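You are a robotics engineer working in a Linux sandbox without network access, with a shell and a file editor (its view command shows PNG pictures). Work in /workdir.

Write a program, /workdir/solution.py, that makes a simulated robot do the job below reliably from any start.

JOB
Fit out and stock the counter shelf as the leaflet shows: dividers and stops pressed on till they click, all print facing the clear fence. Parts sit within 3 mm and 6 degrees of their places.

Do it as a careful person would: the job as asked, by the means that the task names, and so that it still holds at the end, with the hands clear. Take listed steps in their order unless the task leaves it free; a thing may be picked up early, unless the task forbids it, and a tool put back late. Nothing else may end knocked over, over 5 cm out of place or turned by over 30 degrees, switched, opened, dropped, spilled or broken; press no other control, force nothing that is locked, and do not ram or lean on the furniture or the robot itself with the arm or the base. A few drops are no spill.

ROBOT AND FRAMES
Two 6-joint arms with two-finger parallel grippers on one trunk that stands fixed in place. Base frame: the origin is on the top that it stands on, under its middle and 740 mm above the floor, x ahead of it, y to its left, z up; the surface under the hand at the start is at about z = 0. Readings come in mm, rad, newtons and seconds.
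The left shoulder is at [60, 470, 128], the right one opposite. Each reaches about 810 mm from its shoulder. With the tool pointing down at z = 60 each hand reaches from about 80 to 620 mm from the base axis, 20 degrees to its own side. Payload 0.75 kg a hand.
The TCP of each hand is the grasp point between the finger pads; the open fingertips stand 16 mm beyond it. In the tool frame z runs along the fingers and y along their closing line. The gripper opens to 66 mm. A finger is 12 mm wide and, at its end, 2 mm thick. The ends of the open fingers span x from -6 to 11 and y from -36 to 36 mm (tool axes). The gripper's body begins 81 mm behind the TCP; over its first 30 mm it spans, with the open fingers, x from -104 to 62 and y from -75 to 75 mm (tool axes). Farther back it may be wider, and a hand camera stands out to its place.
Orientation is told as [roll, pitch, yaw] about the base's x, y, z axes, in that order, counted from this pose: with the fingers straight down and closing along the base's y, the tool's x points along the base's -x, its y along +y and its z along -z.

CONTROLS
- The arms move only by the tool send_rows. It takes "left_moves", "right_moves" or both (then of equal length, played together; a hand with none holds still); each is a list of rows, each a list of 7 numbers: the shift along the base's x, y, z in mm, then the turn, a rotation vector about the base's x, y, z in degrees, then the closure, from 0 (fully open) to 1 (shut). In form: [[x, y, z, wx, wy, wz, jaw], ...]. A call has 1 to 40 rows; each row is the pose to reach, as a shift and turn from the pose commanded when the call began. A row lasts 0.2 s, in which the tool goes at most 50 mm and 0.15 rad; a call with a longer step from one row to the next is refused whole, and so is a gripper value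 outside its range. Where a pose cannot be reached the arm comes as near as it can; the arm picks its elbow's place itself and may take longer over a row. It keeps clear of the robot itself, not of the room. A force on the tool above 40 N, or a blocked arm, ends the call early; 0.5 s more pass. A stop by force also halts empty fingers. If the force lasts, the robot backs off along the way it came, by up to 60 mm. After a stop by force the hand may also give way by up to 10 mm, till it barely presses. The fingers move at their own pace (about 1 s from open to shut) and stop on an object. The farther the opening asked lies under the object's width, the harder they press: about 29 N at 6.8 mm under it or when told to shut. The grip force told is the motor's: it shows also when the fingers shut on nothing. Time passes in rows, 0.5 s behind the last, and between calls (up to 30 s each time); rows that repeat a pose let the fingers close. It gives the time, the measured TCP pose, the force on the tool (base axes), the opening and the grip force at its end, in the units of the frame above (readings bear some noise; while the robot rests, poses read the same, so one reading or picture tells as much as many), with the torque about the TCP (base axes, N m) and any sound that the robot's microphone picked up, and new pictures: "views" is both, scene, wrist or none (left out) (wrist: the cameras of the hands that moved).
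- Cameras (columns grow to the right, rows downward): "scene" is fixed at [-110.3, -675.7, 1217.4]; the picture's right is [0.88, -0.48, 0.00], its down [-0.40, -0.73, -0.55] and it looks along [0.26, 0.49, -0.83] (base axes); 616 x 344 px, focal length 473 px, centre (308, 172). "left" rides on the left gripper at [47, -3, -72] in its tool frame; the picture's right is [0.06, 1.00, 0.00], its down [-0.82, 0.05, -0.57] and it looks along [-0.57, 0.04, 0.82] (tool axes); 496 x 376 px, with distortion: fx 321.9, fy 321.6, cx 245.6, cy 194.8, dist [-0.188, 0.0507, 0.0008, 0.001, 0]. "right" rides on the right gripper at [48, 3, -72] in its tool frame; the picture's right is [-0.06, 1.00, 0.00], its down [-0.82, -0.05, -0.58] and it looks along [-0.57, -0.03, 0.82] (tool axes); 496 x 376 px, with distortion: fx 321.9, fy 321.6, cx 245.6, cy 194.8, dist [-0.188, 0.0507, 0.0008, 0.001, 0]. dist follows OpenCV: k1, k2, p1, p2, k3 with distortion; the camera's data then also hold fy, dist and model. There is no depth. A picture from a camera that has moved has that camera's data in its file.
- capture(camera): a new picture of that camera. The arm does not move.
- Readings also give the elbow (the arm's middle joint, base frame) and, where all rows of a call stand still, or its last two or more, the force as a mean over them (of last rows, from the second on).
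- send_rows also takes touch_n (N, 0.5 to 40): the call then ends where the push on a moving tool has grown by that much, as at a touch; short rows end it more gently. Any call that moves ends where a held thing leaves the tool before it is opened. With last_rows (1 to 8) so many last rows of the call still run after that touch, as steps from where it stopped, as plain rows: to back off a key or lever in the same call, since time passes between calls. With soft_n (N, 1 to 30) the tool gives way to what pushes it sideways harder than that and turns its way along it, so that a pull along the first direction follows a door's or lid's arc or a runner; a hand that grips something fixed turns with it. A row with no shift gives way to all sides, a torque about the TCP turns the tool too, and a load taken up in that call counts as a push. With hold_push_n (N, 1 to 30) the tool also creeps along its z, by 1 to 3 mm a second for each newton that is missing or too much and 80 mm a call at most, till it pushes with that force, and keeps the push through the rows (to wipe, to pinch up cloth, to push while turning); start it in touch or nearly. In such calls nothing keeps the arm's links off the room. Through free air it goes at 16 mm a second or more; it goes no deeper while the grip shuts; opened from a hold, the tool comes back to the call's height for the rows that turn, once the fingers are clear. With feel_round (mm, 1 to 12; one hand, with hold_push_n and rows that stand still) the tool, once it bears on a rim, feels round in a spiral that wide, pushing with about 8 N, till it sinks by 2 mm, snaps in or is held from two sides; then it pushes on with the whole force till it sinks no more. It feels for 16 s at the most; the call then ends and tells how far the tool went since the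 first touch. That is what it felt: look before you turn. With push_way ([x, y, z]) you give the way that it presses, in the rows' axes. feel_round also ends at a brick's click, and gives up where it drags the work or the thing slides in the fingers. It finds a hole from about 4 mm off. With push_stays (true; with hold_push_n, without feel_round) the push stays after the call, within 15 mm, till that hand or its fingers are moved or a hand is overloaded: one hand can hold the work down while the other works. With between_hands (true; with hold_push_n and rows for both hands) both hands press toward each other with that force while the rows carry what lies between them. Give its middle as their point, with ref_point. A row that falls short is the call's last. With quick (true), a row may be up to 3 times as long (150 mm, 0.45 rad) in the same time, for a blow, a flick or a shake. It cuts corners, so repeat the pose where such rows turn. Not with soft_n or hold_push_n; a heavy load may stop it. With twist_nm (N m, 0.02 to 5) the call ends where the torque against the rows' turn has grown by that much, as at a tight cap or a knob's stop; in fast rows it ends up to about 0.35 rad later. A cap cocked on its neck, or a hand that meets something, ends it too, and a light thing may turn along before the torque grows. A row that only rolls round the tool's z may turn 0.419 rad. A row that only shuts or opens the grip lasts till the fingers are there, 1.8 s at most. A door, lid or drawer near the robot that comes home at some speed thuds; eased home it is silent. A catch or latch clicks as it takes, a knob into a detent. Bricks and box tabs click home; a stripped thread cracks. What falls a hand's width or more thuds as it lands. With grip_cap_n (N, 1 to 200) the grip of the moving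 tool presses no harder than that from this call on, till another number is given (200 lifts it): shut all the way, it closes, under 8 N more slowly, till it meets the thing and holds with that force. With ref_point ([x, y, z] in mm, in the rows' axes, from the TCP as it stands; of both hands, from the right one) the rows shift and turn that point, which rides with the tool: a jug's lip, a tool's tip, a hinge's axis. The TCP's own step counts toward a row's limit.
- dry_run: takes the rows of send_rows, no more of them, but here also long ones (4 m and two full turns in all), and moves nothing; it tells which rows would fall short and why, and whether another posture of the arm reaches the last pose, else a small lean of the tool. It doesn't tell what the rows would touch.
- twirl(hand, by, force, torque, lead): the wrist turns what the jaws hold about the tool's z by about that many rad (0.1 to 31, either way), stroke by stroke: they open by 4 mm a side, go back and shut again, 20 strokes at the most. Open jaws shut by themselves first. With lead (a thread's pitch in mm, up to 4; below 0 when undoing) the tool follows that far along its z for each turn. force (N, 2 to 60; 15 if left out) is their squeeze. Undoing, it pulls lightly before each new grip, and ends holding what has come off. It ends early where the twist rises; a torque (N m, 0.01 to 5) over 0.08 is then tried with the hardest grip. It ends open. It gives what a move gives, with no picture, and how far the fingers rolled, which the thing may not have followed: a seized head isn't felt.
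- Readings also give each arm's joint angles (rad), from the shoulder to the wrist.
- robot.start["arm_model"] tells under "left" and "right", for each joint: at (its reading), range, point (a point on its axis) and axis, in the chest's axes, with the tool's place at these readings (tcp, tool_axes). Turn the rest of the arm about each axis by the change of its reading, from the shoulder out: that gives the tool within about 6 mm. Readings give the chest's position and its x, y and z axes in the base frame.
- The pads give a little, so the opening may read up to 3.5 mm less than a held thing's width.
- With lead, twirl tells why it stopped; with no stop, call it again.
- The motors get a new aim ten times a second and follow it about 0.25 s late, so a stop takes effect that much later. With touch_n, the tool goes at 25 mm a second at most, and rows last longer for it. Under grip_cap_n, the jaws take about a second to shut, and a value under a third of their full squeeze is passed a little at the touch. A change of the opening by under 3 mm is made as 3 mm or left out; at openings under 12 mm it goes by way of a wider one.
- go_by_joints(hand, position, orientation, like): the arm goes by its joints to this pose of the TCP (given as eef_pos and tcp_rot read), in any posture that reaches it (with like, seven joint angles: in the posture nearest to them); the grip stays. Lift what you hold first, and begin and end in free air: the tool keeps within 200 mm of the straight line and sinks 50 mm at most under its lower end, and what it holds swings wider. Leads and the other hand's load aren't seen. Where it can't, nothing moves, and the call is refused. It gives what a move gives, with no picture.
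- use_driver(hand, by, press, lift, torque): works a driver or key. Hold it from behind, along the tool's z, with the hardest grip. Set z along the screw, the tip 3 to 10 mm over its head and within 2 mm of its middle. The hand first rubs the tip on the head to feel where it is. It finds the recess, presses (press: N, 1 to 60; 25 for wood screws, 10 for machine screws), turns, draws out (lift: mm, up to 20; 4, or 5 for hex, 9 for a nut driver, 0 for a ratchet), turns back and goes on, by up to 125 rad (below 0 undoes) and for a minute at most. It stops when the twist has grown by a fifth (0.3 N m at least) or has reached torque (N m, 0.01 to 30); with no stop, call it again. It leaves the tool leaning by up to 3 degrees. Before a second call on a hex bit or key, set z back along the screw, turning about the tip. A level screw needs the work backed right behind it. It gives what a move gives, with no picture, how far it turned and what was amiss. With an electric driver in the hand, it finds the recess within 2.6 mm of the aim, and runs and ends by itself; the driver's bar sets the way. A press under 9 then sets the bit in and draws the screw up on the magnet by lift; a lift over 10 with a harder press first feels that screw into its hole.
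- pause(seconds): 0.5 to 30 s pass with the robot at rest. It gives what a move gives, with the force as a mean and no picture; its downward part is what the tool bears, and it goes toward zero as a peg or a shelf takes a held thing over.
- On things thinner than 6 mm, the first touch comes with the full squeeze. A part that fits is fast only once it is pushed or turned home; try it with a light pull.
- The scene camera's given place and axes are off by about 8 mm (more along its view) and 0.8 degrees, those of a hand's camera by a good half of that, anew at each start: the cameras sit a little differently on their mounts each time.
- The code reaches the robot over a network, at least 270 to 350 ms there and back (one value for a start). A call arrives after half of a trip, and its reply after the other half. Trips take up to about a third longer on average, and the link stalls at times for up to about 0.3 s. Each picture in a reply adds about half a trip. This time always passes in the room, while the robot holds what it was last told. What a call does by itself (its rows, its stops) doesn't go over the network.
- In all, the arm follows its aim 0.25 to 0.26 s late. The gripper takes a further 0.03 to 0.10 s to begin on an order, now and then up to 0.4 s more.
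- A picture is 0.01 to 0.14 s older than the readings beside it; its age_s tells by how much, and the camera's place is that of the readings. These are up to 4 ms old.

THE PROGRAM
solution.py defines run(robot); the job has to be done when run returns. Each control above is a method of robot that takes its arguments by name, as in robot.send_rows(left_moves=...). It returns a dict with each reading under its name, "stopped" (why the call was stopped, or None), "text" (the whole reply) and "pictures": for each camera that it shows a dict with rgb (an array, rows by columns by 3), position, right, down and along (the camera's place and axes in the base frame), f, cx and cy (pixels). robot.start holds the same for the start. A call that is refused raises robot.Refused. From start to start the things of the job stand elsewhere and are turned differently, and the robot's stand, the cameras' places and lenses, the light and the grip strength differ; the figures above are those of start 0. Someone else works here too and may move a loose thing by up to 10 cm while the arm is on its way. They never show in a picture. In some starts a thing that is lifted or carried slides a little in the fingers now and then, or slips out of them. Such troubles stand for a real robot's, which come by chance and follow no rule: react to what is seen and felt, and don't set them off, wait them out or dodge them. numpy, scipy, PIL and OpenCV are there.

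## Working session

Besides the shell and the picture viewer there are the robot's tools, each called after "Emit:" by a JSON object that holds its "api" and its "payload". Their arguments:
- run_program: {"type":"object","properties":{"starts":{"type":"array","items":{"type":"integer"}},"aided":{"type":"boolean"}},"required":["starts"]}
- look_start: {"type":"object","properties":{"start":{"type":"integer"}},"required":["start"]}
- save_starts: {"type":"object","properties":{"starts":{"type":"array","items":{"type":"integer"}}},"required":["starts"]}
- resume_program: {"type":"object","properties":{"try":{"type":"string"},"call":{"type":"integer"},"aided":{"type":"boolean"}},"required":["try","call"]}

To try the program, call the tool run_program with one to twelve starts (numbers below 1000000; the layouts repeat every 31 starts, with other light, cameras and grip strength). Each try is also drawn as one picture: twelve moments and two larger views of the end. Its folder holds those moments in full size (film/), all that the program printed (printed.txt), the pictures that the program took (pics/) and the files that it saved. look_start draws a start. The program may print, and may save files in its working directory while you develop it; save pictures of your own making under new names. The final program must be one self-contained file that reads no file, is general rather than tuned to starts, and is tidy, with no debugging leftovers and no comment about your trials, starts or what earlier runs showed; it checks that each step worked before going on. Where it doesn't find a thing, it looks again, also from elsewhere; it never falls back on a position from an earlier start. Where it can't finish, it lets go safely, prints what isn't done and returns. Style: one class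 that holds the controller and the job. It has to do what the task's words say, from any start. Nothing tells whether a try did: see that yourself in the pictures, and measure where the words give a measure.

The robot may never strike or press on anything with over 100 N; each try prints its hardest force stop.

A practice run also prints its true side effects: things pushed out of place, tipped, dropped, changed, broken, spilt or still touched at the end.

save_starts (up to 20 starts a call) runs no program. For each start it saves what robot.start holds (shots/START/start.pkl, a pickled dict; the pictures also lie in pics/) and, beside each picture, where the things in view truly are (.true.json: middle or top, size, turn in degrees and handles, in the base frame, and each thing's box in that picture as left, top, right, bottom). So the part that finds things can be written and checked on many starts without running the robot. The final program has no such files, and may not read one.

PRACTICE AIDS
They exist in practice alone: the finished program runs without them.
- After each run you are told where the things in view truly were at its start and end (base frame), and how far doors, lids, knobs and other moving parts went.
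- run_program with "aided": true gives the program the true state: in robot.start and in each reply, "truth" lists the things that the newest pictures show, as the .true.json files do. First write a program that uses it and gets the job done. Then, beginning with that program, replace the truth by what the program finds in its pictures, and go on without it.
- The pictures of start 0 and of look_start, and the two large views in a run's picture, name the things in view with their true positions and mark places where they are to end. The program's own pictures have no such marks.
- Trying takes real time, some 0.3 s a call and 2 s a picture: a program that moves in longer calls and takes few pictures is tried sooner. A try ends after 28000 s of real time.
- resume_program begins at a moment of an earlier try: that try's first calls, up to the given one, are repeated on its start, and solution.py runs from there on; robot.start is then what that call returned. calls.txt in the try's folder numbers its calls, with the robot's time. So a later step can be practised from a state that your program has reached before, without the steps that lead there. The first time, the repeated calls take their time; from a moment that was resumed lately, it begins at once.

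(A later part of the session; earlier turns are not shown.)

```bash
cd /workdir; cat src/d_plan.py
```

```text
# ---------------------------------------------------------------- grasps

# Where each part belongs, in the shelf's frame and in the leaflet's order.
PLACES = {
    'stop': [shift(x, STUD_Y, DECK) for x in STUDS],
    'divider': [shift(x, RAIL_Y, DECK) @ about('z', 90) for x in RAILS],
    'fence': [shift(0, FENCE_Y, DECK)],
    **{kind: [shift(x, PACK_Y, DECK)] for kind, x in zip(PACK_SIZES, STUDS)},
    'header': [shift(0, HEADER_Y, DECK)],
}
RACKED = {'fence': shift(0, -HOLDER_SLOTS, HOLDER_FLOOR), 'header': shift(0, HOLDER_SLOTS, HOLDER_FLOOR)}
STEPS = [('stop',), ('divider',), ('fence',), tuple(PACK_SIZES), ('header',)]

# For a part that stands: the fingertips' height on it and their places along it, the tool's greatest lean,
# the play on each side as they come down, and the heights over its seat at which it arrives and enters its place.
HOLDS = {
    'stop': Record(height=22, along=(0,), lean=30, play=9, hover=40, entry=8),
    'divider': Record(height=35, along=(0, 38), lean=45, play=9, hover=40, entry=8),
    'fence': Record(height=23.5, along=(0, 30, 55, 65, 75, 85, 95, 105), lean=40, play=6, hover=40, entry=10),
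    'header': Record(height=112, along=(0, 20, 40, 60), lean=35, play=10, hover=45, entry=20),
    'green': Record(height=47, along=(0, 12, 25), lean=60, play=10.5, hover=70, entry=11),
    'blue': Record(height=68, along=(0, 8), lean=60, play=10.5, hover=70, entry=11),
    'red': Record(height=54, along=(0, 10, 18), lean=60, play=10.5, hover=70, entry=11),
}
RISE = 40.0
RELEASE = 10.0
DETOUR = 8.0
HARD = 24.0
DOUBT = 5.0
PATIENCE = 12
SHELF_LEEWAY = 40.0
SPARE_TRAVEL = np.array([.008, .05, .03, .05, .04, .1])


def make_grasp(tips, lean, width, play, cost, rest=np.eye(4)):
    """A grasp on a part in this rest. The fingertips lie at the pose tips over the table and close along its y."""
    tips = inverse(rest) @ tips
    return Record(pose=tips @ about('y', lean) @ DOWN @ shift(*-TIP), tips=tips[:3, 3], width=width, rest=rest,
                  opening=min(width + 2 * play, FULL_OPENING), cost=cost + (lean / 15) ** 2, square=True)


def by_cost(options):
    return sorted(options, key=lambda option: option.cost)


def standing_grasps(kind):
    hold, (a, b, _) = HOLDS[kind], SHAPES[kind].high
    places, leans = {side * x for x in hold.along for side in (1, -1)}, range(-hold.lean, hold.lean + 1, 5)
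    ways = [(yaw, 2 * b if kind in PACK_SIZES else 3.5) for yaw in (0, 180)]
    grasps = [make_grasp(about('z', yaw) @ shift(x, 0, hold.height), lean, width, hold.play, (3 * x / a) ** 2)
              for (yaw, width), x, lean in itertools.product(ways, places, leans)]
    return by_cost(grasp for grasp in grasps if clearance(grasp.pose @ GRIPPER_BODY, SHAPES[kind].solids) > 8)


def pinches(rest, points, yaw, width, heights, slants=(0,), most=40):
    """Grasps with the fingertips low at these points of a thing in this rest, which close across the yaw."""
    return by_cost(make_grasp(shift(*apply(rest, point)[:2], height + 5.5 * np.sin(np.radians(abs(lean))))
                              @ about('z', yaw) @ about('x', slant) @ way, lean, width, 9,
                              ((slant - slants[0]) / 5) ** 2 + height - heights[0] + abs(point[0]) / 40, rest)
                   for point, height, slant, way, lean
                   in itertools.product(points, heights, slants, EITHER_WAY, range(-most, most + 1, 5)))


def fallen_grasps(kind):
    """For each way in which a part can lie and yet be taken up: its grasps."""
    if kind not in PACK_SIZES:
        rest = lying(kind)
        return {'stop': [pinches(rest, [(0, 0, 7)], 90, 32, (3.5, 8), (0, 5, -5, 10, -10))],
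                'divider': [pinches(rest, [(x, 4, 5.4) for x in (0, 32, -32)], 0, 10.8, (9.5,), (7, 0), 30)],
                'fence': [pinches(rest, [(x, 0, 17) for x in (0, 40, -40, 80, -80)], 0, 34, (.5,), most=20)],
                'header': []}[kind]
    (a, b, c), middle = PACK_SIZES[kind], [SHAPES[kind].middle]
    ways = [('y', 90, 0, b, a), ('y', -90, 0, b, a), ('x', 180, 0, b, c), ('x', 90, 90, a, b), ('x', -90, 90, a, b)]
    return [pinches(lying(kind, axis, degrees), middle, yaw, width, (top - 24, top - 16))
            for axis, degrees, yaw, width, top in ways if width < FULL_OPENING - 10]


STANDING_GRASPS = {kind: standing_grasps(kind) for kind in HOLDS}
ALL_GRASPS = {kind: [STANDING_GRASPS[kind], *fallen_grasps(kind)] for kind in HOLDS}
ALL_GRASPS['shelf'] = [pinches(np.eye(4), [(x, RAIL_Y, 0) for x in RAILS], 90, 5.5, (DECK + 3,), most=25)]


def stands(T):
    return T[2, 2] > .7


def grasps_at(kind, T):
    """The grasps for a thing that stands or lies about like this."""
    return next((grasps for grasps in ALL_GRASPS[kind] if grasps[0].rest[2, :3] @ T[2, :3] > .7), [])


def skewed_grasps(kind, T):
    """Grasps that are turned about the upright against the part's faces: good enough to move it."""
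    grasps = []
    for grasp, skew in itertools.product(grasps_at(kind, T), (10, -10, 20, -20, 30, -30)):
        skewed = twisted(shift(*grasp.tips), np.r_[NOWHERE, T[2, :3] * np.radians(skew)], grasp.pose)
        opening = min(grasp.opening + abs(skew), FULL_OPENING)
        if clearance(skewed @ gripper_solids(opening), SHAPES[kind].solids) > 2:
            grasps.append(Record(**{**vars(grasp), 'pose': skewed, 'opening': opening, 'square': False,
                                    'cost': grasp.cost + (skew / 7) ** 2}))
    return by_cost(grasps)


def fit_to_insert(kind, grasp):
    """A part that has to click is pushed home only by a grasp over its middle."""
    return grasp.square and stands(grasp.rest) and (kind not in CLICKING or abs(grasp.tips[0]) < 10)


def held_grasp(grasp, in_hand):
    """The grasp as it has turned out, given the part's pose in the hand."""
    return Record(**{**vars(grasp), 'pose': inverse(in_hand), 'tips': apply(inverse(in_hand), TIP), 'cost': 0.0})


def drawn_up(T, height):
    """The tool's pose, raised as steeply as the faces between its fingers allow."""
    return shift(*height * unit(UP - T[2, 1] * T[:3, 1])) @ T


def reaching_joints(arm, T, opening, solids, rise=RISE, room=2.5):
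    """The joint angles at this pose if the tool can come straight down to it from that much higher, else None."""
    q = natural_joints(arm, T)
    if q is None or np.min([q - arm.limits[:, 0], arm.limits[:, 1] - q] - SPARE_TRAVEL) < 0:
        return None
    lifts, fingers = np.array([drawn_up(T, z) for z in (0, rise / 2, rise)])[:, None], finger_solids(opening)
    body = arm_room(arm, GRIPPER_BODY, q, solids)
    free = (body.gap > 2 * room and body.height > 15 and clearance(lifts @ GRIPPER_BODY, solids) > 2 * room
            and lowest(T @ fingers) > -2.5 and clearance(lifts @ fingers, solids) > room)
    return q if free and solve_joints(arm, drawn_up(T, rise), q) is not None else None


def cramped(arm, q):
    """Whether the gripper comes so near the robot's body that the robot may refuse the posture."""
    return q[2] > TIGHT_FOLD or clearance(forward(arm, q)[0] @ gripper_solids(FULL_OPENING), TRUNK) < 20


def strain(q):
    """The cost of working near the end of the shoulder's swing."""
    return max(0, (q[0] - WIDEST_SWING + .045) / .01) ** 2


def pinched(in_hand, grasp):
    """The part's pose in the hand once the shut fingers have squared and centred it."""
    way = in_hand[:3, :3] @ np.round(grasp.pose[:3, 1])
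    tips = apply(in_hand, grasp.tips)
    return rigid(shift(tips[0], 0, tips[2]) @ pose(turn(np.cross(way, (0, 1, 0)))) @ shift(*-tips) @ in_hand)


def can_share(giver, taker):
    """Whether both grippers find room on the part."""
    if clearance(giver.grasp.pose @ GRIPPER_BODY, taker.grasp.pose @ GRIPPER_BODY) < 20:
        return False
    coming = [taker.grasp.pose @ shift(z=-back) @ gripper_solids(taker.grasp.opening) for back in (0, RISE)]
    return clearance(coming, giver.grasp.pose @ gripper_solids(giver.grasp.width + RELEASE)) > 5


def meeting_poses(kind, giver, taker, solids):
    """Poses in the air at which a part can pass from one hold (hand and grasp) to the other."""
    holds = (giver, taker)
    tips = (giver.grasp.tips + taker.grasp.tips) / 2
    wrists = [apply(hold.grasp.pose, (0, 0, -200)) - tips for hold in holds]
    across = unit(wrists[0] - wrists[1]) * SIDE[giver.hand.name]
    ahead = unit(np.cross(across, wrists[0] + wrists[1]))
    upright = inverse(pose(np.c_[ahead, across, np.cross(ahead, across)], tips))
    for (x, y, z), yaw, pitch in MEETINGS:
        T = shift(x, y, z) @ about('z', yaw) @ about('y', pitch) @ upright
        if lowest(solids_of(kind, T)) < FLOOR + 12 or clearance(solids_of(kind, T), solids) < 40:
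            continue
        postures = [natural_joints(hold.hand.arm, T @ hold.grasp.pose) for hold in holds]
        if all(q is not None and abs(q[3]) < 1.35
               and np.min([q - hold.hand.arm.limits[:, 0], hold.hand.arm.limits[:, 1] - q]) > .1
               and solve_joints(hold.hand.arm, T @ hold.grasp.pose @ shift(z=-2 * RISE), q) is not None
               and (room := arm_room(hold.hand.arm, gripper_solids(hold.grasp.opening), q, solids)).gap > 40
               and room.height > FLOOR for hold, q in zip(holds, postures)):
            yield T


MEETINGS = [((x, y, z), yaw, pitch) for z in (140, 190, 240, 290) for yaw in (0, 25, -25) for pitch in (0, -20)
            for x in (300, 370, 230) for y in (0, 60, -60)]


# ---------------------------------------------------------------- where to look from

SURVEY = [(240, -30, 0), (450, -8, 0), (450, 22, 0), (240, 25, 0), (320, -15, -150), (330, 40, -70), (450, 48, 0),
          (460, 66, -70), (460, 72, 0), (430, 72, 85), (320, 50, 150), (240, 72, 35), (260, 62, 0)]
SECOND_SURVEY = [(340, -40, 50), (440, 5, 60), (340, 10, 0), (440, 35, -50), (440, 40, 130), (340, 55, 20),
                 (450, 70, 150), (340, 72, -110), (220, 45, 100), (220, 0, -90)]
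SHELF_VIEWS = [(0, 42, 400), (35, 55, 330), (70, 65, 300), (130, 75, 290), (0, 70, 290), (-30, 50, 330),
               (-70, 60, 320), (-130, 75, 290)]
OUTLOOKS = list(itertools.product(range(0, 360, 20), ((70, 240), (50, 230), (32, 230), (60, 320), (40, 310), (25, 320),
                                                      (50, 420), (32, 420))))
ROUGH_VIEW = np.array([12, 12, 10, .045, .045, .05])
TRUE_VIEW = np.array([2.5, 2.5, 2.5, .008, .008, .008])
IN_HAND = np.array([4, .4, 4, .012, .08, .012])
IN_OTHER_HAND = np.array([5, 5, 5, .05, .05, .05])
ON_TABLE = np.array([7, 7, 2, .01, .01, .08])
ON_SHELF = np.array([2.5, 2.5, 1.5, .01, .01, .04])
NEAR_GUESS = np.array([3, 3, 3, .03, .03, .03])
LEAST_SCORE = .4
FINE = np.array([.5, .5, 1.5, .012, .012, .006])
FAIR = np.array([1.5, 1.5, 1.5, .03, .03, .025])
FREE = (50, 50, 50, .3, .3, .3)
WIDE = (24, 12, 6, 3, 2)


def spread_at(kind, T):
    """How far a thing at this pose may be from it: one that isn't flat on the table may also slant otherwise."""
    flat = max(abs(rest[2, :3] @ T[2, :3]) for rest in RESTS[kind]) > .9993 and lowest(solids_of(kind, T)) < 6
    return ON_TABLE if flat else ASKEW


def likeness(A, B):
    return np.trace(A[:3, :3].T @ B[:3, :3])


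def flipped(kind, T, axes):
    """The poses that a box or panel has after half a turn about each of these of its axes."""
    return [T @ shift(*SHAPES[kind].middle) @ about(axis, 180) @ shift(*-SHAPES[kind].middle) for axis in axes]


def nearest_alike(kind, T, before):
    """Of the poses at which a thing looks as at T, the one that can be grasped and is turned least from before."""
    poses = [T, *flipped(kind, T, 'xyz' if kind in (*PACK_SIZES, *PANELS) else '')]
    return max(poses, key=lambda each: likeness(each, before) + 5 * (kind in PLACES and bool(grasps_at(kind, each))))


def tipped(kind, seat, end, inset):
    """A panel's seat, tipped so that the corner at this end (1 or -1; 0 for none) is lowest and inset in its slot."""
    half = SHAPES[kind].high[0]
    return seat @ shift(end * (half - inset)) @ pose(turn((0, 4 * end / half, 0))) @ shift(-end * half)


def make_way(thing, cost=np.inf, first=None, last=None, spot=None):
    """How a thing is moved: from the first hold to the last, which may be the other hand's, or to a spot."""
    return Record(thing=thing, cost=cost, first=first, last=last, spot=spot)


def cheapest(options):
    return min(options, key=lambda option: option.cost, default=make_way(None))


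def make_thing(kind, base=None, T=np.eye(4)):
    """A thing whose pose is given on its base: a hand, another thing, or None for the table."""
    return Record(kind=kind, base=base, pose=T, lost=base is None, print_known=kind not in PRINTED, home=False,
                  trail=[], searches=0)
```

```bash
cd /workdir; cat src/e_control.py
```

```text
# ---------------------------------------------------------------- the controller and the job

class ShelfFitter:
    def __init__(self, robot):
        self.robot, self.hands, self.clicked, self.slid = robot, [], False, NOWHERE
        for name in HANDS:
            model = make_arm(robot.start['arm_model'][name], np.array(robot.start['chest position']))
            self.hands.append(Record(name=name, model=model, arm=model, errors=np.zeros(12), jaw=0.0,
                                     lead=np.zeros(6), held=None, grasp=None))
        self.read(robot.start)
        for hand in self.hands:
            hand.aim, hand.sight = hand.q.copy(), make_view(robot.start['pictures'][hand.name])
            hand.camera = inverse(self.pose_of(hand)) @ hand.sight.pose
        self.body = TRUNK + [solid(shift(*hand.model.points[1][:2]), (-a, -a, 0), (a, a, top))
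                             for hand in self.hands for a, top in ((72, 12), (48, 165))]
        self.fixtures, self.views = self.body + UNSEEN_TABLE, []
        self.permitted, self.attempt, self.setbacks = {}, None, []
        self.shelf, self.holder = make_thing('shelf'), make_thing('holder')
        self.things = [self.shelf, self.holder,
                       *[make_thing(kind, self.holder, T) for kind, T in RACKED.items()],
                       *[make_thing(kind) for kind in (*PACK_SIZES, *CLICKING) for _ in PLACES[kind]]]

    # ------------------------------------------------------------ where things are

    def other(self, hand):
        return self.hands[hand is self.hands[0]]

    def pose_of(self, item):
        """The pose of a hand's tool or of a thing."""
        if item is None:
            return np.eye(4)
        return forward(item.arm, item.q)[0] if hasattr(item, 'arm') else self.pose_of(item.base) @ item.pose

    def put(self, thing, T, base):
        thing.base, thing.pose = base, rigid(inverse(self.pose_of(base)) @ T)

    def lose(self, thing):
        self.put(thing, self.pose_of(thing), None)
        thing.lost, thing.home, thing.searches, thing.trail = True, False, 0, [thing.pose, *thing.trail[:1]]

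    def shape_of(self, thing):
        """The thing's shape with all that it carries."""
        shape = SHAPES[thing.kind]
        for part in self.things:
            if part.base is thing:
                shape = joined(shape, SHAPES[part.kind], part.pose)
        return shape

    def solids(self, *but):
        """The fixtures and all things whose place is known, but for these and what they carry."""
        unknown = [*but, *[thing for thing in self.things if thing.lost]]
        return self.fixtures + [box for thing in self.things
                                if not any(item is thing or item is thing.base for item in unknown)
                                for box in solids_of(thing.kind, self.pose_of(thing))]

    def solids_of_arm(self, hand):
        return arm_solids(hand.arm, hand.q, hand.opening)

    def floor(self):
        """The height that a travelling hand keeps: above all things whose place is unknown."""
        return max([FLOOR] + [self.shape_of(thing).high[2] + 12 for thing in self.things if thing.lost])

    # ------------------------------------------------------------ moving

    def read(self, reply):
        self.reply = reply
        self.clicked |= 'snap' in str(reply.get('heard'))
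        for hand in self.hands:
            R = Rotation.from_euler('xyz', reply[f'{hand.name}_tcp_rot']).as_matrix()
            q = np.array(reply[f'{hand.name}_joint angles'])[JOINTS]
            T, J, _ = forward(hand.model, q)
            error = difference(pose(R, reply[f'{hand.name}_eef_pos']) @ DOWN, T) * POSE_WEIGHTS
            J = J * POSE_WEIGHTS[:, None]
            hand.q = q + np.linalg.solve(J.T @ J + 25 * np.eye(6), J.T @ error)
            hand.opening = reply[f'{hand.name}_opening']
            hand.force = np.array(reply[f'{hand.name}_contact_force'])

    def send(self, hand, aims, **options):
        """Commands these joint angles in turn. False if the arm was stopped."""
        aims = [np.r_[min(aim[0], WIDEST_SWING + .003), aim[1:]] for aim in aims]
        aims = [q for a, b in zip([hand.aim, *aims], aims) for q in spaced(hand.model, [a, b], 46)]
        for first in range(0, len(aims), 40):
            rows = rows_to(hand.model, hand.aim, aims[first:first + 40], hand.jaw)
            self.read(self.robot.send_rows(**{f'{hand.name}_moves': rows}, **options))
            hand.aim = aims[first + len(rows) - 1]
            if self.reply['stopped'] or ('out of reach' in self.reply['text'] and np.abs(hand.aim - hand.q).max() > .1):
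                hand.aim = hand.q.copy()
                return False
        return True

    def permits(self, hand, q):
        """Whether the robot lets the arm take this posture, with a little to spare."""
        waypoints, key = [hand.q, raised(hand.arm, q, 60, -30), raised(hand.arm, q, -3, 3)], (hand.name, *q.round(2))
        if any(waypoint is None for waypoint in waypoints):
            return False
        if key not in self.permitted:
            rows = rows_to(hand.model, hand.aim, spaced(hand.model, waypoints, 90), hand.jaw)
            self.permitted[key] = f'{len(rows)} (row' not in self.robot.dry_run(**{f'{hand.name}_moves': rows})['text']
        return self.permitted[key]

    def follow(self, hand, waypoints, pace=40.0, **options):
        """Leads the joints along the waypoints, pace mm a row, with each aim ahead by the joint's dead band."""
        start, lead, aims = hand.q, hand.lead, []
        hand.aim, path = start + lead, spaced(hand.model, [start, *waypoints], pace)
        for before, q in zip([start, *path], path):
            lead = np.clip(lead + 8 * (q - before), -DEAD_BAND, DEAD_BAND)
            aims.append(q + lead)
        done = self.send(hand, aims + aims[-1:], **options)
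        slack = np.clip(hand.aim - hand.q, -.8 * DEAD_BAND, .8 * DEAD_BAND)
        stuck = (np.abs(hand.q - start) < .002) & (np.abs(path - start).max() < .3)
        hand.lead = np.where(stuck, slack, lead) if done else np.zeros(6)
        return done

    def glide(self, hand, goal, pace=12.0, **options):
        """Takes the tool to the goal in a straight line."""
        line = straight_line(hand.arm, hand.q, goal)
        return line is not None and self.follow(hand, line, pace, **options)

    def settle(self, hand, goal, point=TIP, within=FINE):
        """Trims the joints till the point, given in the tool's frame, lies at its goal. The wrist does most."""
        for _ in range(8):
            error = difference(goal @ shift(*point), self.pose_of(hand) @ shift(*point)) / within
            if np.abs(error).max() < 1:
                return True
            J = jacobian_at(hand.arm, hand.q, point) / np.array(within)[:, None]
            step = np.linalg.solve(J.T @ J + np.diag(1 / TRIM ** 2), J.T @ error)
            against = (step * hand.lead < 0) & (np.abs(step) < .35 * DEAD_BAND)
            step = np.linalg.solve(J.T @ J + np.diag(1 / TRIM ** 2 + 1e9 * against), J.T @ error)
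            if not self.follow(hand, [hand.q + step], 12) or norm(hand.force) > 14:
                return False
        return False

    def relax(self, hand):
        """Ends the push of a hand that bears on something."""
        self.send(hand, [hand.q + hand.lead])

    def set_opening(self, hand, opening):
        if abs(hand.jaw - (1 - opening / FULL_OPENING)) > .005:
            hand.jaw = float(1 - opening / FULL_OPENING)
            self.send(hand, [hand.aim] * 2)

    def travel(self, hand, goal):
        """Takes the hand round all obstacles to the goal, a pose or joint angles."""
        q = goal if goal.ndim == 1 else natural_joints(hand.arm, goal)
        solids = self.solids(hand) + self.solids_of_arm(self.other(hand))
        route = None if q is None else find_route(hand.arm, hand_solids(hand), hand.q, q, solids, self.floor())
        return route is not None and self.follow(hand, route)

    def park(self, hand):
        T = tool_pose((330, SIDE[hand.name] * 520, 330), 0)
        return norm(self.pose_of(hand)[:3, 3] - T[:3, 3]) < 40 or self.travel(hand, T)

    # ------------------------------------------------------------ looking

    def capture(self, hand):
        view = make_view(self.robot.capture(camera=hand.name)['pictures'][hand.name])
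        view.hand, view.q, view.others = hand, hand.q.copy(), self.solids_of_arm(self.other(hand))
        view.pose = self.pose_of(hand) @ hand.camera
        view.covered = finger_cover(view, self.pose_of(hand), hand.opening)
        return view

    def find_fingers(self, hand):
        """Measures where the open fingers stand before the hand's camera."""
        view, T = self.capture(hand), self.pose_of(hand)
        hand.sight.covered, view.covered = view.covered, np.zeros_like(view.covered)
        fit = best_fit([view], finger_edges(hand.opening), T, T, (6, 6, 8, .006, .006, .006), 12, WIDE)
        if fit.score > .7:
            hand.camera = inverse(fit.pose) @ T @ hand.camera
            hand.arm = corrected_arm(hand, hand.errors)
        return fit.score > .7

    def look_from(self, hand, poses):
        """A view from the first of these tool poses that the hand gets to, or None."""
        for T in poses:
            if self.travel(hand, T):
                return self.capture(hand)
        return None

    def look_at(self, target, worth):
        """A view of the target by an empty hand, from where a picture would have the greatest worth; or None."""
        options = []
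        for hand in self.hands:
            if hand.held is None:
                busy = self.solids_of_arm(self.other(hand)) if self.other(hand).held else []
                solids, gripper = np.array(self.solids() + busy), gripper_solids(FULL_OPENING)
                for azimuth, (elevation, distance) in OUTLOOKS:
                    q = natural_joints(hand.arm, looking_pose(hand, target, distance, azimuth, elevation))
                    room = None if q is None else arm_room(hand.arm, gripper, q, solids)
                    if room and room.gap > 35 and room.height > self.floor() - 10:
                        view = Record(**{**vars(hand.sight), 'pose': room.pose @ hand.camera, 'others': busy})
                        options.append((worth(view), hand, q))
        for value, hand, q in sorted(options, key=lambda option: -option[0])[:8]:
            if self.other(hand).held is None:
                self.park(self.other(hand))
            if value > 0 and self.travel(hand, q):
                self.set_opening(hand, FULL_OPENING)
                return self.capture(hand)
        return None

    def refit(self, views, thing, spread, tries=8):
        """Corrects the thing's pose by the views. False if they don't show it near there."""
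        T, shape = self.pose_of(thing), self.shape_of(thing)
        held = thing.base is views[0].hand
        frame = self.pose_of(thing.base) @ shift(*TIP) if held else shift(*apply(T, SHAPES[thing.kind].middle))
        guesses = [T] if thing.print_known or not stands(T) or thing.kind in PANELS else [T, T @ about('z', 90)]
        fit = max((best_fit(views, shape, guess, frame, spread, tries, WIDE, self.solids(thing)) for guess in guesses),
                  key=lambda fit: fit.score)
        seen = fit.score > LEAST_SCORE and fit.count > 15
        if seen:
            self.put(thing, fit.pose, thing.base)
        return seen

    def register(self, view, thing):
        """Corrects the view's pose by a thing. False if it doesn't show the thing."""
        T = self.pose_of(thing)
        fit = best_fit([view], self.shape_of(thing), T, view.pose, 1.5 * TRUE_VIEW, 6, WIDE, self.solids(thing))
        seen = fit.score > LEAST_SCORE and fit.count > (100 if thing is self.shelf else 40)
        if seen:
            view.pose = T @ inverse(fit.pose) @ view.pose
        return seen

    def sweep(self, hand, stations):
        """Views of the table from stations given as radius and azimuth about the shoulder, and the hand's roll."""
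        views, side = [], SIDE[hand.name]
        for radius, azimuth, roll in stations:
            place = apply(on_table(*hand.model.points[1][:2], -side * azimuth), (radius, 0, 305))
            views.append(self.look_from(hand, [tool_pose(place, -side * (azimuth + roll))]))
        self.park(hand)
        return [view for view in views if view]

    # ------------------------------------------------------------ taking stock

    def survey(self):
        """Calibrates the hands and looks over the table."""
        for hand in self.hands:
            self.park(hand)
        for hand in self.hands:
            for yaw in (0, -60, 60):
                if self.travel(hand, tool_pose((300, SIDE[hand.name] * 400, 320), yaw * SIDE[hand.name])):
                    if self.find_fingers(hand):
                        break
            views = self.sweep(hand, SURVEY)
            hand.table = table_tint(views)
            self.views += views
        if not self.calibrate():
            self.survey_again()
            require(self.calibrate(), 'the shelf was not found')
        self.fixtures = self.body + find_leaflets(self.views)
        self.find_lost(self.views)
        if any(thing.lost for thing in self.things):
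            self.survey_again()
            self.find_lost(self.views)

    def survey_again(self):
        for hand in self.hands:
            self.park(self.other(hand))
            self.views += self.sweep(hand, SECOND_SURVEY)

    def calibrate(self):
        """Finds the shelf and, from how the cameras see it, the errors of both arms."""
        shape, trials = SHAPES['shelf'], []
        for _, place in likely_places('shelf', self.views, 1):
            for view, way in itertools.product(best_views(self.views, shape, place, [], 3), EITHER_WAY):
                trials.append((best_fit([view], shape, place @ way, view.pose, ROUGH_VIEW, 10, WIDE).score, place @ way))
        if not trials or max(score for score, _ in trials) < .55:
            return False
        shelf = max(trials, key=lambda trial: trial[0])[1]
        for hand in self.hands:
            middle = shelf[:3, 3] + UP * DECK
            x, y, _ = middle - hand.model.points[1]
            for azimuth, elevation, distance in SHELF_VIEWS:
                azimuth = np.degrees(np.arctan2(y, x)) - SIDE[hand.name] * azimuth
                view = self.look_from(hand, [looking_pose(hand, middle, distance + more, azimuth, elevation - more / 8)
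                                             for more in (0, 60, 130, 200)])
                self.views += [view] if view else []
            self.park(hand)
        sightings = {}
        for count, tries, spread in ((3, 12, ROUGH_VIEW), (6, 5, ROUGH_VIEW / 3), (14, 1, ROUGH_VIEW / 6)):
            for hand in self.hands:
                for view in best_views([v for v in self.views if v.hand is hand], shape, shelf, [], count):
                    if id(view) not in sightings:
                        fit = best_fit([view], shape, shelf, view.pose, spread, tries, WIDE[2 * (tries == 1):])
                        fit = fit_shape([view], shape, fit.pose, fit.pose, FREE, (3, 2))
                        if fit.score > .55 and fit.count > 300:
                            sightings[id(view)] = make_sighting(view, fit)
            if not sightings:
                return False
            errors, shelf, _ = fit_errors(self.hands, list(sightings.values()), shelf)
            for hand, own in zip(self.hands, errors):
                hand.errors, hand.arm = own, corrected_arm(hand, own)
            for view in self.views:
                view.pose = forward(view.hand.arm, view.q)[0] @ view.hand.camera
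        self.shelf.pose, self.shelf.lost = shelf, False
        return all(sum(s.hand is hand for s in sightings.values()) >= 3 for hand in self.hands)

    def accept(self, thing, T):
        """Gives a lost thing this pose if a close look bears that out."""
        thing.pose, thing.lost, thing.print_known = T, False, thing.kind not in PRINTED
        thing.lost = not self.inspect(thing)
        return not thing.lost

    def find_lost(self, views):
        """Places the lost things where the views suggest them on the table."""
        for kind in SEARCHES:
            alike = [thing for thing in self.things if thing.kind == kind]
            lost = [thing for thing in alike if thing.lost]
            for fit in search(kind, self.shape_of(lost[0]), views, 2 * len(alike) + 1, self.solids()) if lost else []:
                taken = kind in PLACES and clearance(solids_of(kind, fit.pose), self.solids()) < -4
                if lost and fit.score > .25 and not taken and self.accept(lost[-1], fit.pose):
                    lost.pop()

    def view_of(self, thing, earlier=()):
        """A close view of the thing, from elsewhere than the earlier ones; or None."""
        T, shape, blockers = self.pose_of(thing), self.shape_of(thing), self.solids(thing)
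        return self.look_at(apply(T, shape.middle), lambda view: view_worth(view, shape, T, blockers) * apart(view, earlier))

    def inspect(self, thing):
        """Takes a close look at the thing. False if it isn't there."""
        view = self.view_of(thing)
        return view is not None and self.refit([view], thing, spread_at(thing.kind, self.pose_of(thing)))

    def views_round(self, spot):
        """Three views from above that together show most of what lies round the spot."""
        (cells, odds), views = cells_round(spot, 36), []
        cells, shown, solids = cells + 15 * UP, np.zeros(len(cells)), self.solids()

        def showing(view):
            return in_sight(view, cells) & ~hidden(view.pose[:3, 3], cells, solids + view.others)

        def worth(view):
            steep = -view.pose[2, 2] / norm(view.pose[:3, 3] - spot) ** .5
            return showing(view) @ (odds * .6 ** shown) * apart(view, views) * steep

        while len(views) < 3 and (view := self.look_at(spot, worth)):
            self.shelf.lost or self.register(view, self.shelf)
            views.append(view)
            shown += showing(view)
        return views

    def search_again(self, thing):
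        """Looks for a lost thing: round where it was last, then farther along and off its way, and all over the table."""
        thing.searches += 1
        if not thing.trail or thing.searches % 4 == 3:
            for hand in self.hands:
                self.park(hand)
            return self.find_lost([view for hand in self.hands if hand.held is None
                                   for view in self.sweep(hand, SURVEY + SECOND_SURVEY)])
        last, first = [apply(T, SHAPES[thing.kind].middle) * (1, 1, 0) for T in (thing.trail[0], thing.trail[-1])]
        back = min(1, 30 / (1 + norm(first - last))) if thing.searches == 1 else CHANCE.random()
        spot = last + back * (first - last) + CHANCE.normal(size=3) * (40, 40, 0) * (thing.searches - 1) ** .5
        views = self.views_round(spot)
        known = [(SHAPES[other.kind], self.pose_of(other), self.solids(other)) for other in self.things
                 if not other.lost and not getattr(other.base, 'lost', False)]
        fits = hunt(thing.kind, self.shape_of(thing), views, spot, known, self.solids()) if views else []
        return any(fit.score > .5 and self.accept(thing, nearest_alike(thing.kind, fit.pose, thing.trail[0]))
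                   for fit in fits[:2])

    def read_print(self, thing):
        """Looks at the thing's faces till it is sure which one bears the print, and makes that its front."""
        T, blockers, views = self.pose_of(thing), self.solids(thing), []
        before = thing.trail[0] if thing.trail else T

        def worth(view):
            way = view.pose[:3, 3] - apply(T, SHAPES[thing.kind].middle)
            shown = len(face_points(view, thing.kind, T, np.sign(way @ T[:3, 1]), blockers))
            return shown * abs(way @ T[:3, 1]) * apart(view, views) / norm(way) ** 1.5

        for least in (.4, .4, .3, .1):
            view = self.look_at(apply(T, SHAPES[thing.kind].high * (0, 0, .6)), worth)
            require(view, f'the faces of the {thing.kind} cannot be seen')
            views.append(view)
            self.expect(view, thing)
            T = self.pose_of(thing)
            evidence = print_evidence(views, thing.kind, T, blockers)
            if abs(evidence) > least:
                poses = flipped(thing.kind, T, 'zx') if evidence < 0 else [T]
                self.put(thing, max(poses, key=lambda each: likeness(each, before) + 5 * stands(each)), thing.base)
                thing.print_known = True
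                return
        require(False, f'the print on the {thing.kind} cannot be made out')

    def expect(self, view, thing):
        """Corrects the pose of a thing that stands on the table, or of what it stands in; else that is lost."""
        whole = thing.base if thing.base is self.holder or thing.home else thing
        if not self.refit([view], whole, spread_at(whole.kind, self.pose_of(whole))):
            self.lose(whole)
        require(not whole.lost, f'the {whole.kind} is not where it was')
```

```bash
cd /workdir; sed -n 1,250p src/f_job.py
```

```text
    # ------------------------------------------------------------ planning

    def doubt(self, hand, T):
        """The added cost of a tool pose near those at which something has gone wrong."""
        return DOUBT * sum(other is hand and norm(difference(T, at) * POSE_WEIGHTS) < 30 for other, at in self.setbacks)

    def holds(self, thing, poses, grasps, rise=RISE, hands=None, releasing=False):
        """The holds (hand, grasp, pose on the shelf) in which a hand can come down at these poses, easiest first."""
        solids, found, tight = np.array(self.solids(thing)), [], 0
        for grasp, hand, T in itertools.product(grasps, hands or self.hands, poses):
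            q = reaching_joints(hand.arm, T @ grasp.pose, grasp.width + RELEASE if releasing else grasp.opening, solids, rise)
            if q is not None and (not cramped(hand.arm, q) or (tight < 16 and self.permits(hand, q))):
                found.append(Record(hand=hand, grasp=grasp, seat=inverse(self.shelf.pose) @ T,
                                    cost=grasp.cost + strain(q) + self.doubt(hand, T @ grasp.pose)))
                tight += cramped(hand.arm, q)
        return by_cost(found)

    def beginnings(self, thing, grasps=grasps_at):
        T = self.pose_of(thing)
        held = [Record(hand=hand, grasp=hand.grasp, cost=0.0) for hand in self.hands if hand.held is thing]
        return held or self.holds(thing, [T], grasps(thing.kind, T))

    def endings(self, thing, seat):
        kind, rise = thing.kind, HOLDS[thing.kind].hover
        goals = [self.shelf.pose @ seat @ way for way in EITHER_WAY[:2 - (kind in PRINTED)]]
        found = [hold for hand in self.hands if hand.held is thing and fit_to_insert(kind, hand.grasp)
                 for hold in self.holds(thing, goals, [hand.grasp], rise, [hand], True)]
        grasps = [grasp for grasp in STANDING_GRASPS[kind] if fit_to_insert(kind, grasp)]
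        return by_cost(found + self.holds(thing, goals, grasps, rise, None, True))

    def bare_spots(self, thing, rest, gap):
        """Poses on the bare table at which the thing can be in this rest, with this gap to all others."""
        cells = plan_cells((60, -540), (560, 330), 0, 6)
        bare = cv2.morphologyEx(np.uint8(bare_table(self.views, cells) > .55), cv2.MORPH_CLOSE, np.ones((3, 3)))
        room = 6 * cv2.distanceTransform(np.pad(bare, 1), cv2.DIST_L2, 3)[1:-1, 1:-1]
        spots = cells[::5, ::5][room[::5, ::5] > 12 + .6 * norm(SHAPES[thing.kind].high[:2])]
        solids = np.array(self.solids() if gap > 50 else self.solids(thing))
        for spot in sorted(spots, key=lambda spot: norm(spot[:2] - (280, 0))):
            for degrees in range(0, 360, 30):
                T = on_table(*spot[:2], degrees) @ rest
                if clearance(solids_of(thing.kind, T), solids, gap + 1) > gap:
                    yield T

    def relay(self, thing, firsts, takers, cost, gap=18):
        """The way to a spot on the table where one of the takers (holds), if any are named, can take the thing up."""
        solids = np.array(self.solids(thing))

        def serves(hold, T, room):
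            q = reaching_joints(hold.hand.arm, T @ hold.grasp.pose, hold.grasp.opening, solids, room=room)
            return q is not None and not (cramped(hold.hand.arm, q) or strain(q) or self.doubt(hold.hand, T @ hold.grasp.pose))

        if firsts and thing.kind not in PANELS:
            for T in itertools.islice(self.bare_spots(thing, firsts[0].grasp.rest, gap), 900):
                if not takers or any(serves(taker, T, 8) for taker in takers[:8]):
                    for first in firsts[:8]:
                        if serves(first, T, 6):
                            return make_way(thing, cost + first.cost, first, spot=T)
        return make_way(thing)

    def meetings(self, thing, giver, taker):
        return (T for T in meeting_poses(thing.kind, giver, taker, np.array(self.solids(thing)))
                if not self.doubt(giver.hand, T @ giver.grasp.pose))

    def passing(self, thing, firsts, lasts, limit):
        """The cheapest way from one hand to the other that costs less than the limit."""
        pairs = [(first, last) for first, last in itertools.product(firsts, lasts)
                 if first.hand is not last.hand and DETOUR + first.cost + last.cost < limit]
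        pairs.sort(key=lambda pair: pair[0].cost + pair[1].cost)
        for first, last in itertools.islice((pair for pair in pairs[:40000] if can_share(*pair)), 30):
            if next(self.meetings(thing, first, last), None) is not None:
                return make_way(thing, DETOUR + first.cost + last.cost, first, last)
        return make_way(thing)

    def best_way(self, thing, firsts, lasts):
        """The cheapest way from a first hold to a last: direct, by a spot on the table, or from hand to hand."""
        way = cheapest(make_way(thing, first.cost + last.cost, first, last)
                       for first, last in itertools.product(firsts, lasts)
                       if first.hand is last.hand and first.grasp is last.grasp)
        if firsts and stands(firsts[0].grasp.rest) and DETOUR + firsts[0].cost + lasts[0].cost < way.cost:
            way = cheapest([way, self.relay(thing, firsts, lasts, DETOUR + lasts[0].cost)])
        return cheapest([way, self.passing(thing, [first for first in firsts if first.grasp.square], lasts, way.cost)])

    def detours(self, thing, firsts, lasts):
        """Ways that only prepare the next step: for the other hand to take the thing, or to make room round it."""
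        T = self.pose_of(thing)
        if firsts:
            other = self.other(firsts[0].hand)
            takers = [Record(hand=other, grasp=grasp, cost=grasp.cost, seat=None)
                      for grasp in grasps_at(thing.kind, firsts[0].grasp.rest)]
            yield self.relay(thing, firsts, takers, HARD + lasts[0].cost)
            backs = [last for last in lasts if last.hand is not other][:60]
            way = self.passing(thing, firsts[:120], [t for t in takers if any(can_share(t, last) for last in backs)], np.inf)
            yield make_way(thing, way.cost + HARD + lasts[0].cost, way.first, way.last)
        if any(hand.held for hand in self.hands):
            return
        for blocker in self.things:
            if blocker is not thing and blocker.kind in PLACES and blocker.base is None and not blocker.lost:
                if norm(blocker.pose[:2, 3] - T[:2, 3]) < 240:
                    blocker.lost = True
                    cost = self.best_way(thing, self.beginnings(thing), lasts).cost
                    blocker.lost = False
                    if cost < HARD:
                        yield self.relay(blocker, self.beginnings(blocker), [], 1.5 * DETOUR + cost, 75)
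        if not firsts:
            yield self.relay(thing, self.beginnings(thing, skewed_grasps), lasts, HARD)

    def next_of(self, kind):
        """The parts of this kind that come next: one in a hand, else any that sit badly, else all loose ones."""
        loose = [thing for thing in self.things if thing.kind == kind and not thing.lost and not thing.home]
        held = [hand.held for hand in self.hands if hand.held]
        return held or [thing for thing in loose if lowest(solids_of(kind, self.pose_of(thing))) > DECK - 6] or loose

    def plan(self, kind):
        """The best next move for a part of this kind, beginning with the seat that is hardest to reach."""
        things = self.next_of(kind)
        require(things, f'a {kind} was not found')
        require(not self.shelf.lost, 'the shelf was not found')
        if way := self.shelf_shift():
            return way
        if things[0].kind not in self.lacking():
            return self.way_aside(things[0])
        kind = things[0].kind
        if not things[0].print_known:
            self.read_print(things[0])
        choices = [lasts for seat in self.free_seats(kind) if (lasts := self.endings(things[0], seat))]
        require(choices, f'no hand reaches the place of the {kind}')
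        lasts = min(choices, key=lambda lasts: (lasts[0].cost > DETOUR, len(lasts)))
        way, starts = make_way(None), sorted(((thing, self.beginnings(thing)) for thing in things), key=lambda s: -len(s[1]))
        for thing, firsts in starts:
            if way.cost > DETOUR + lasts[0].cost:
                way = cheapest([way, self.best_way(thing, firsts, lasts)])
        if way.cost > HARD + lasts[0].cost:
            way = cheapest([way, *self.detours(*starts[0], lasts)])
        if way.first is None and things[0].base is None:
            self.lose(things[CHANCE.integers(len(things))])
        require(way.first, f'there is no way to bring the {kind} to its place')
        return way

    def way_aside(self, thing):
        """The way for a held thing to a free spot on the table."""
        way = cheapest(self.relay(thing, self.beginnings(thing), [], 1 / gap, gap) for gap in (75, 18))
        require(way.first, f'there is no room to set the {thing.kind} down')
        return way

    def seats_cost(self, shelf):
        """How hard the hardest of the free seats is to reach with the shelf at this pose."""
        solids = np.array([*self.fixtures, *shelf @ self.shape_of(self.shelf).solids])

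        def cost_of(kind, seat):
            cost = 2 * HARD
            for grasp, hand in itertools.product(STANDING_GRASPS[kind], self.hands):
                if grasp.cost < cost and fit_to_insert(kind, grasp):
                    q = reaching_joints(hand.arm, shelf @ seat @ grasp.pose, grasp.width + RELEASE, solids, HOLDS[kind].hover)
                    cost = cost if q is None else min(cost, grasp.cost + strain(q))
            return cost

        return max(cost_of(kind, seat) for kind in PLACES for seat in self.free_seats(kind))

    def shelf_shift(self):
        """The way to slide the shelf a little, held by a rail, if one of its seats is out of reach."""
        if any(hand.held for hand in self.hands) or any(thing.home for thing in self.things):
            return None
        cost, solids = self.seats_cost(self.shelf.pose), np.array(self.solids(self.shelf))
        spots = [shift(*apply(about('z', degrees), (SHELF_LEEWAY, 0, 0)) - self.slid) @ self.shelf.pose
                 for degrees in (0, 25, -25, 50, -50, 90, -90, 135, -135, 180) if cost > HARD]
        way = cheapest(make_way(None, self.seats_cost(spot), spot=spot) for spot in spots
                       if clearance(spot @ self.shape_of(self.shelf).solids, solids) > 8)
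        for hold in self.beginnings(self.shelf) if way.cost < HARD else ():
            if reaching_joints(hold.hand.arm, way.spot @ hold.grasp.pose, hold.grasp.opening, solids) is not None:
                return make_way(self.shelf, way.cost, hold, spot=way.spot)
        return None

    # ------------------------------------------------------------ handling

    def grips(self, hand):
        return max(1.0, hand.grasp.width - 6) < hand.opening < hand.grasp.width + (4 if hand.grasp.square else 14)

    def close_on(self, hand, thing, grasp):
        """Takes the open fingers to the thing, shuts them on it and tells its pose in the hand."""
        goal = self.pose_of(thing) @ grasp.pose
        require(self.glide(hand, goal, 8), f'the way to the {thing.kind} is blocked')
        self.settle(hand, goal, within=FAIR)
        T, hand.grasp = self.pose_of(thing), grasp
        in_hand = inverse(self.pose_of(hand)) @ T
        self.set_opening(hand, 0)
        self.send(hand, [hand.aim] * 2)
        if not self.grips(hand):
            self.set_opening(hand, grasp.opening)
            require(False, f'the fingers missed the {thing.kind}')
        return pinched(in_hand, grasp) if grasp.square else in_hand

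    def carry(self, hand, thing, in_hand):
        hand.held, hand.grasp, thing.base, thing.pose = thing, held_grasp(hand.grasp, in_hand), hand, in_hand

    def let_go(self, hand, way):
        """Opens the fingers a little and draws them back by this shift."""
        hand.held = None
        self.relax(hand)
        self.set_opening(hand, hand.grasp.width + RELEASE if hand.grasp.square else hand.grasp.opening)
        self.glide(hand, shift(*way) @ self.pose_of(hand))

    def approach(self, hand, goal, height):
        """Begins an attempt at this tool pose: the other hand makes room, and this one comes to that height over it."""
        self.attempt = hand, goal
        self.park(self.other(hand))
        require(self.travel(hand, drawn_up(goal, height)), f'the {hand.name} hand has not got through')

    def take_hold(self, hand, thing, grasp):
        """Comes over the thing, looks at it from there till two looks agree, and grasps it."""
        self.approach(hand, self.pose_of(thing) @ grasp.pose, RISE)
        self.set_opening(hand, grasp.opening)
        self.expect(self.capture(hand), thing)
        for _ in range(3):
            goal = self.pose_of(thing) @ grasp.pose
            require(self.glide(hand, drawn_up(goal, .7 * RISE)), f'the {thing.kind} is out of reach')
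            self.settle(hand, drawn_up(goal, .7 * RISE), within=FAIR)
            self.expect(self.capture(hand), thing)
            if norm(apply(self.pose_of(thing) @ grasp.pose, TIP) - apply(goal, TIP)) < 4:
                return self.close_on(hand, thing, grasp)
        self.lose(thing)
        raise RuntimeError(f'the looks at the {thing.kind} disagree')

    def pick_up(self, hand, thing, grasp):
        thing.trail = [self.pose_of(thing)]
        self.carry(hand, thing, self.take_hold(hand, thing, grasp))
        require(self.glide(hand, shift(z=RISE) @ self.pose_of(hand), 8) and self.grips(hand),
                f'the {thing.kind} was not lifted')

    def slide_shelf(self, hand, grasp, spot):
        self.take_hold(hand, self.shelf, grasp)
        start = self.pose_of(hand)
        self.glide(hand, shift(*(spot - self.shelf.pose)[:2, 3]) @ start, 4)
        way = (self.pose_of(hand) - start)[:3, 3] * (1, 1, 0)
        self.shelf.pose, self.slid = shift(*way) @ self.shelf.pose, self.slid + way
        self.let_go(hand, UP * RISE)
        self.expect(self.capture(hand), self.shelf)

    def look_at_load(self, hand, views):
        """Corrects the pose of what the hand holds by these views, the first of which is its own."""
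        thing = hand.held
        require(self.grips(hand), f'the {thing.kind} has left the fingers')
        for scale, tries in ((.25, 4), (1, 12), (3, 40))[len(views) - 1:]:
            if self.refit(views, thing, IN_HAND * (scale, 1, scale, 1, scale, 1), tries):
                break
        hand.grasp = held_grasp(hand.grasp, thing.pose)

    def hand_over(self, giver, hold):
        thing, taker, grasp = giver.held, hold.hand, hold.grasp
        meeting = next(self.meetings(thing, Record(hand=giver, grasp=giver.grasp), hold), None)
```

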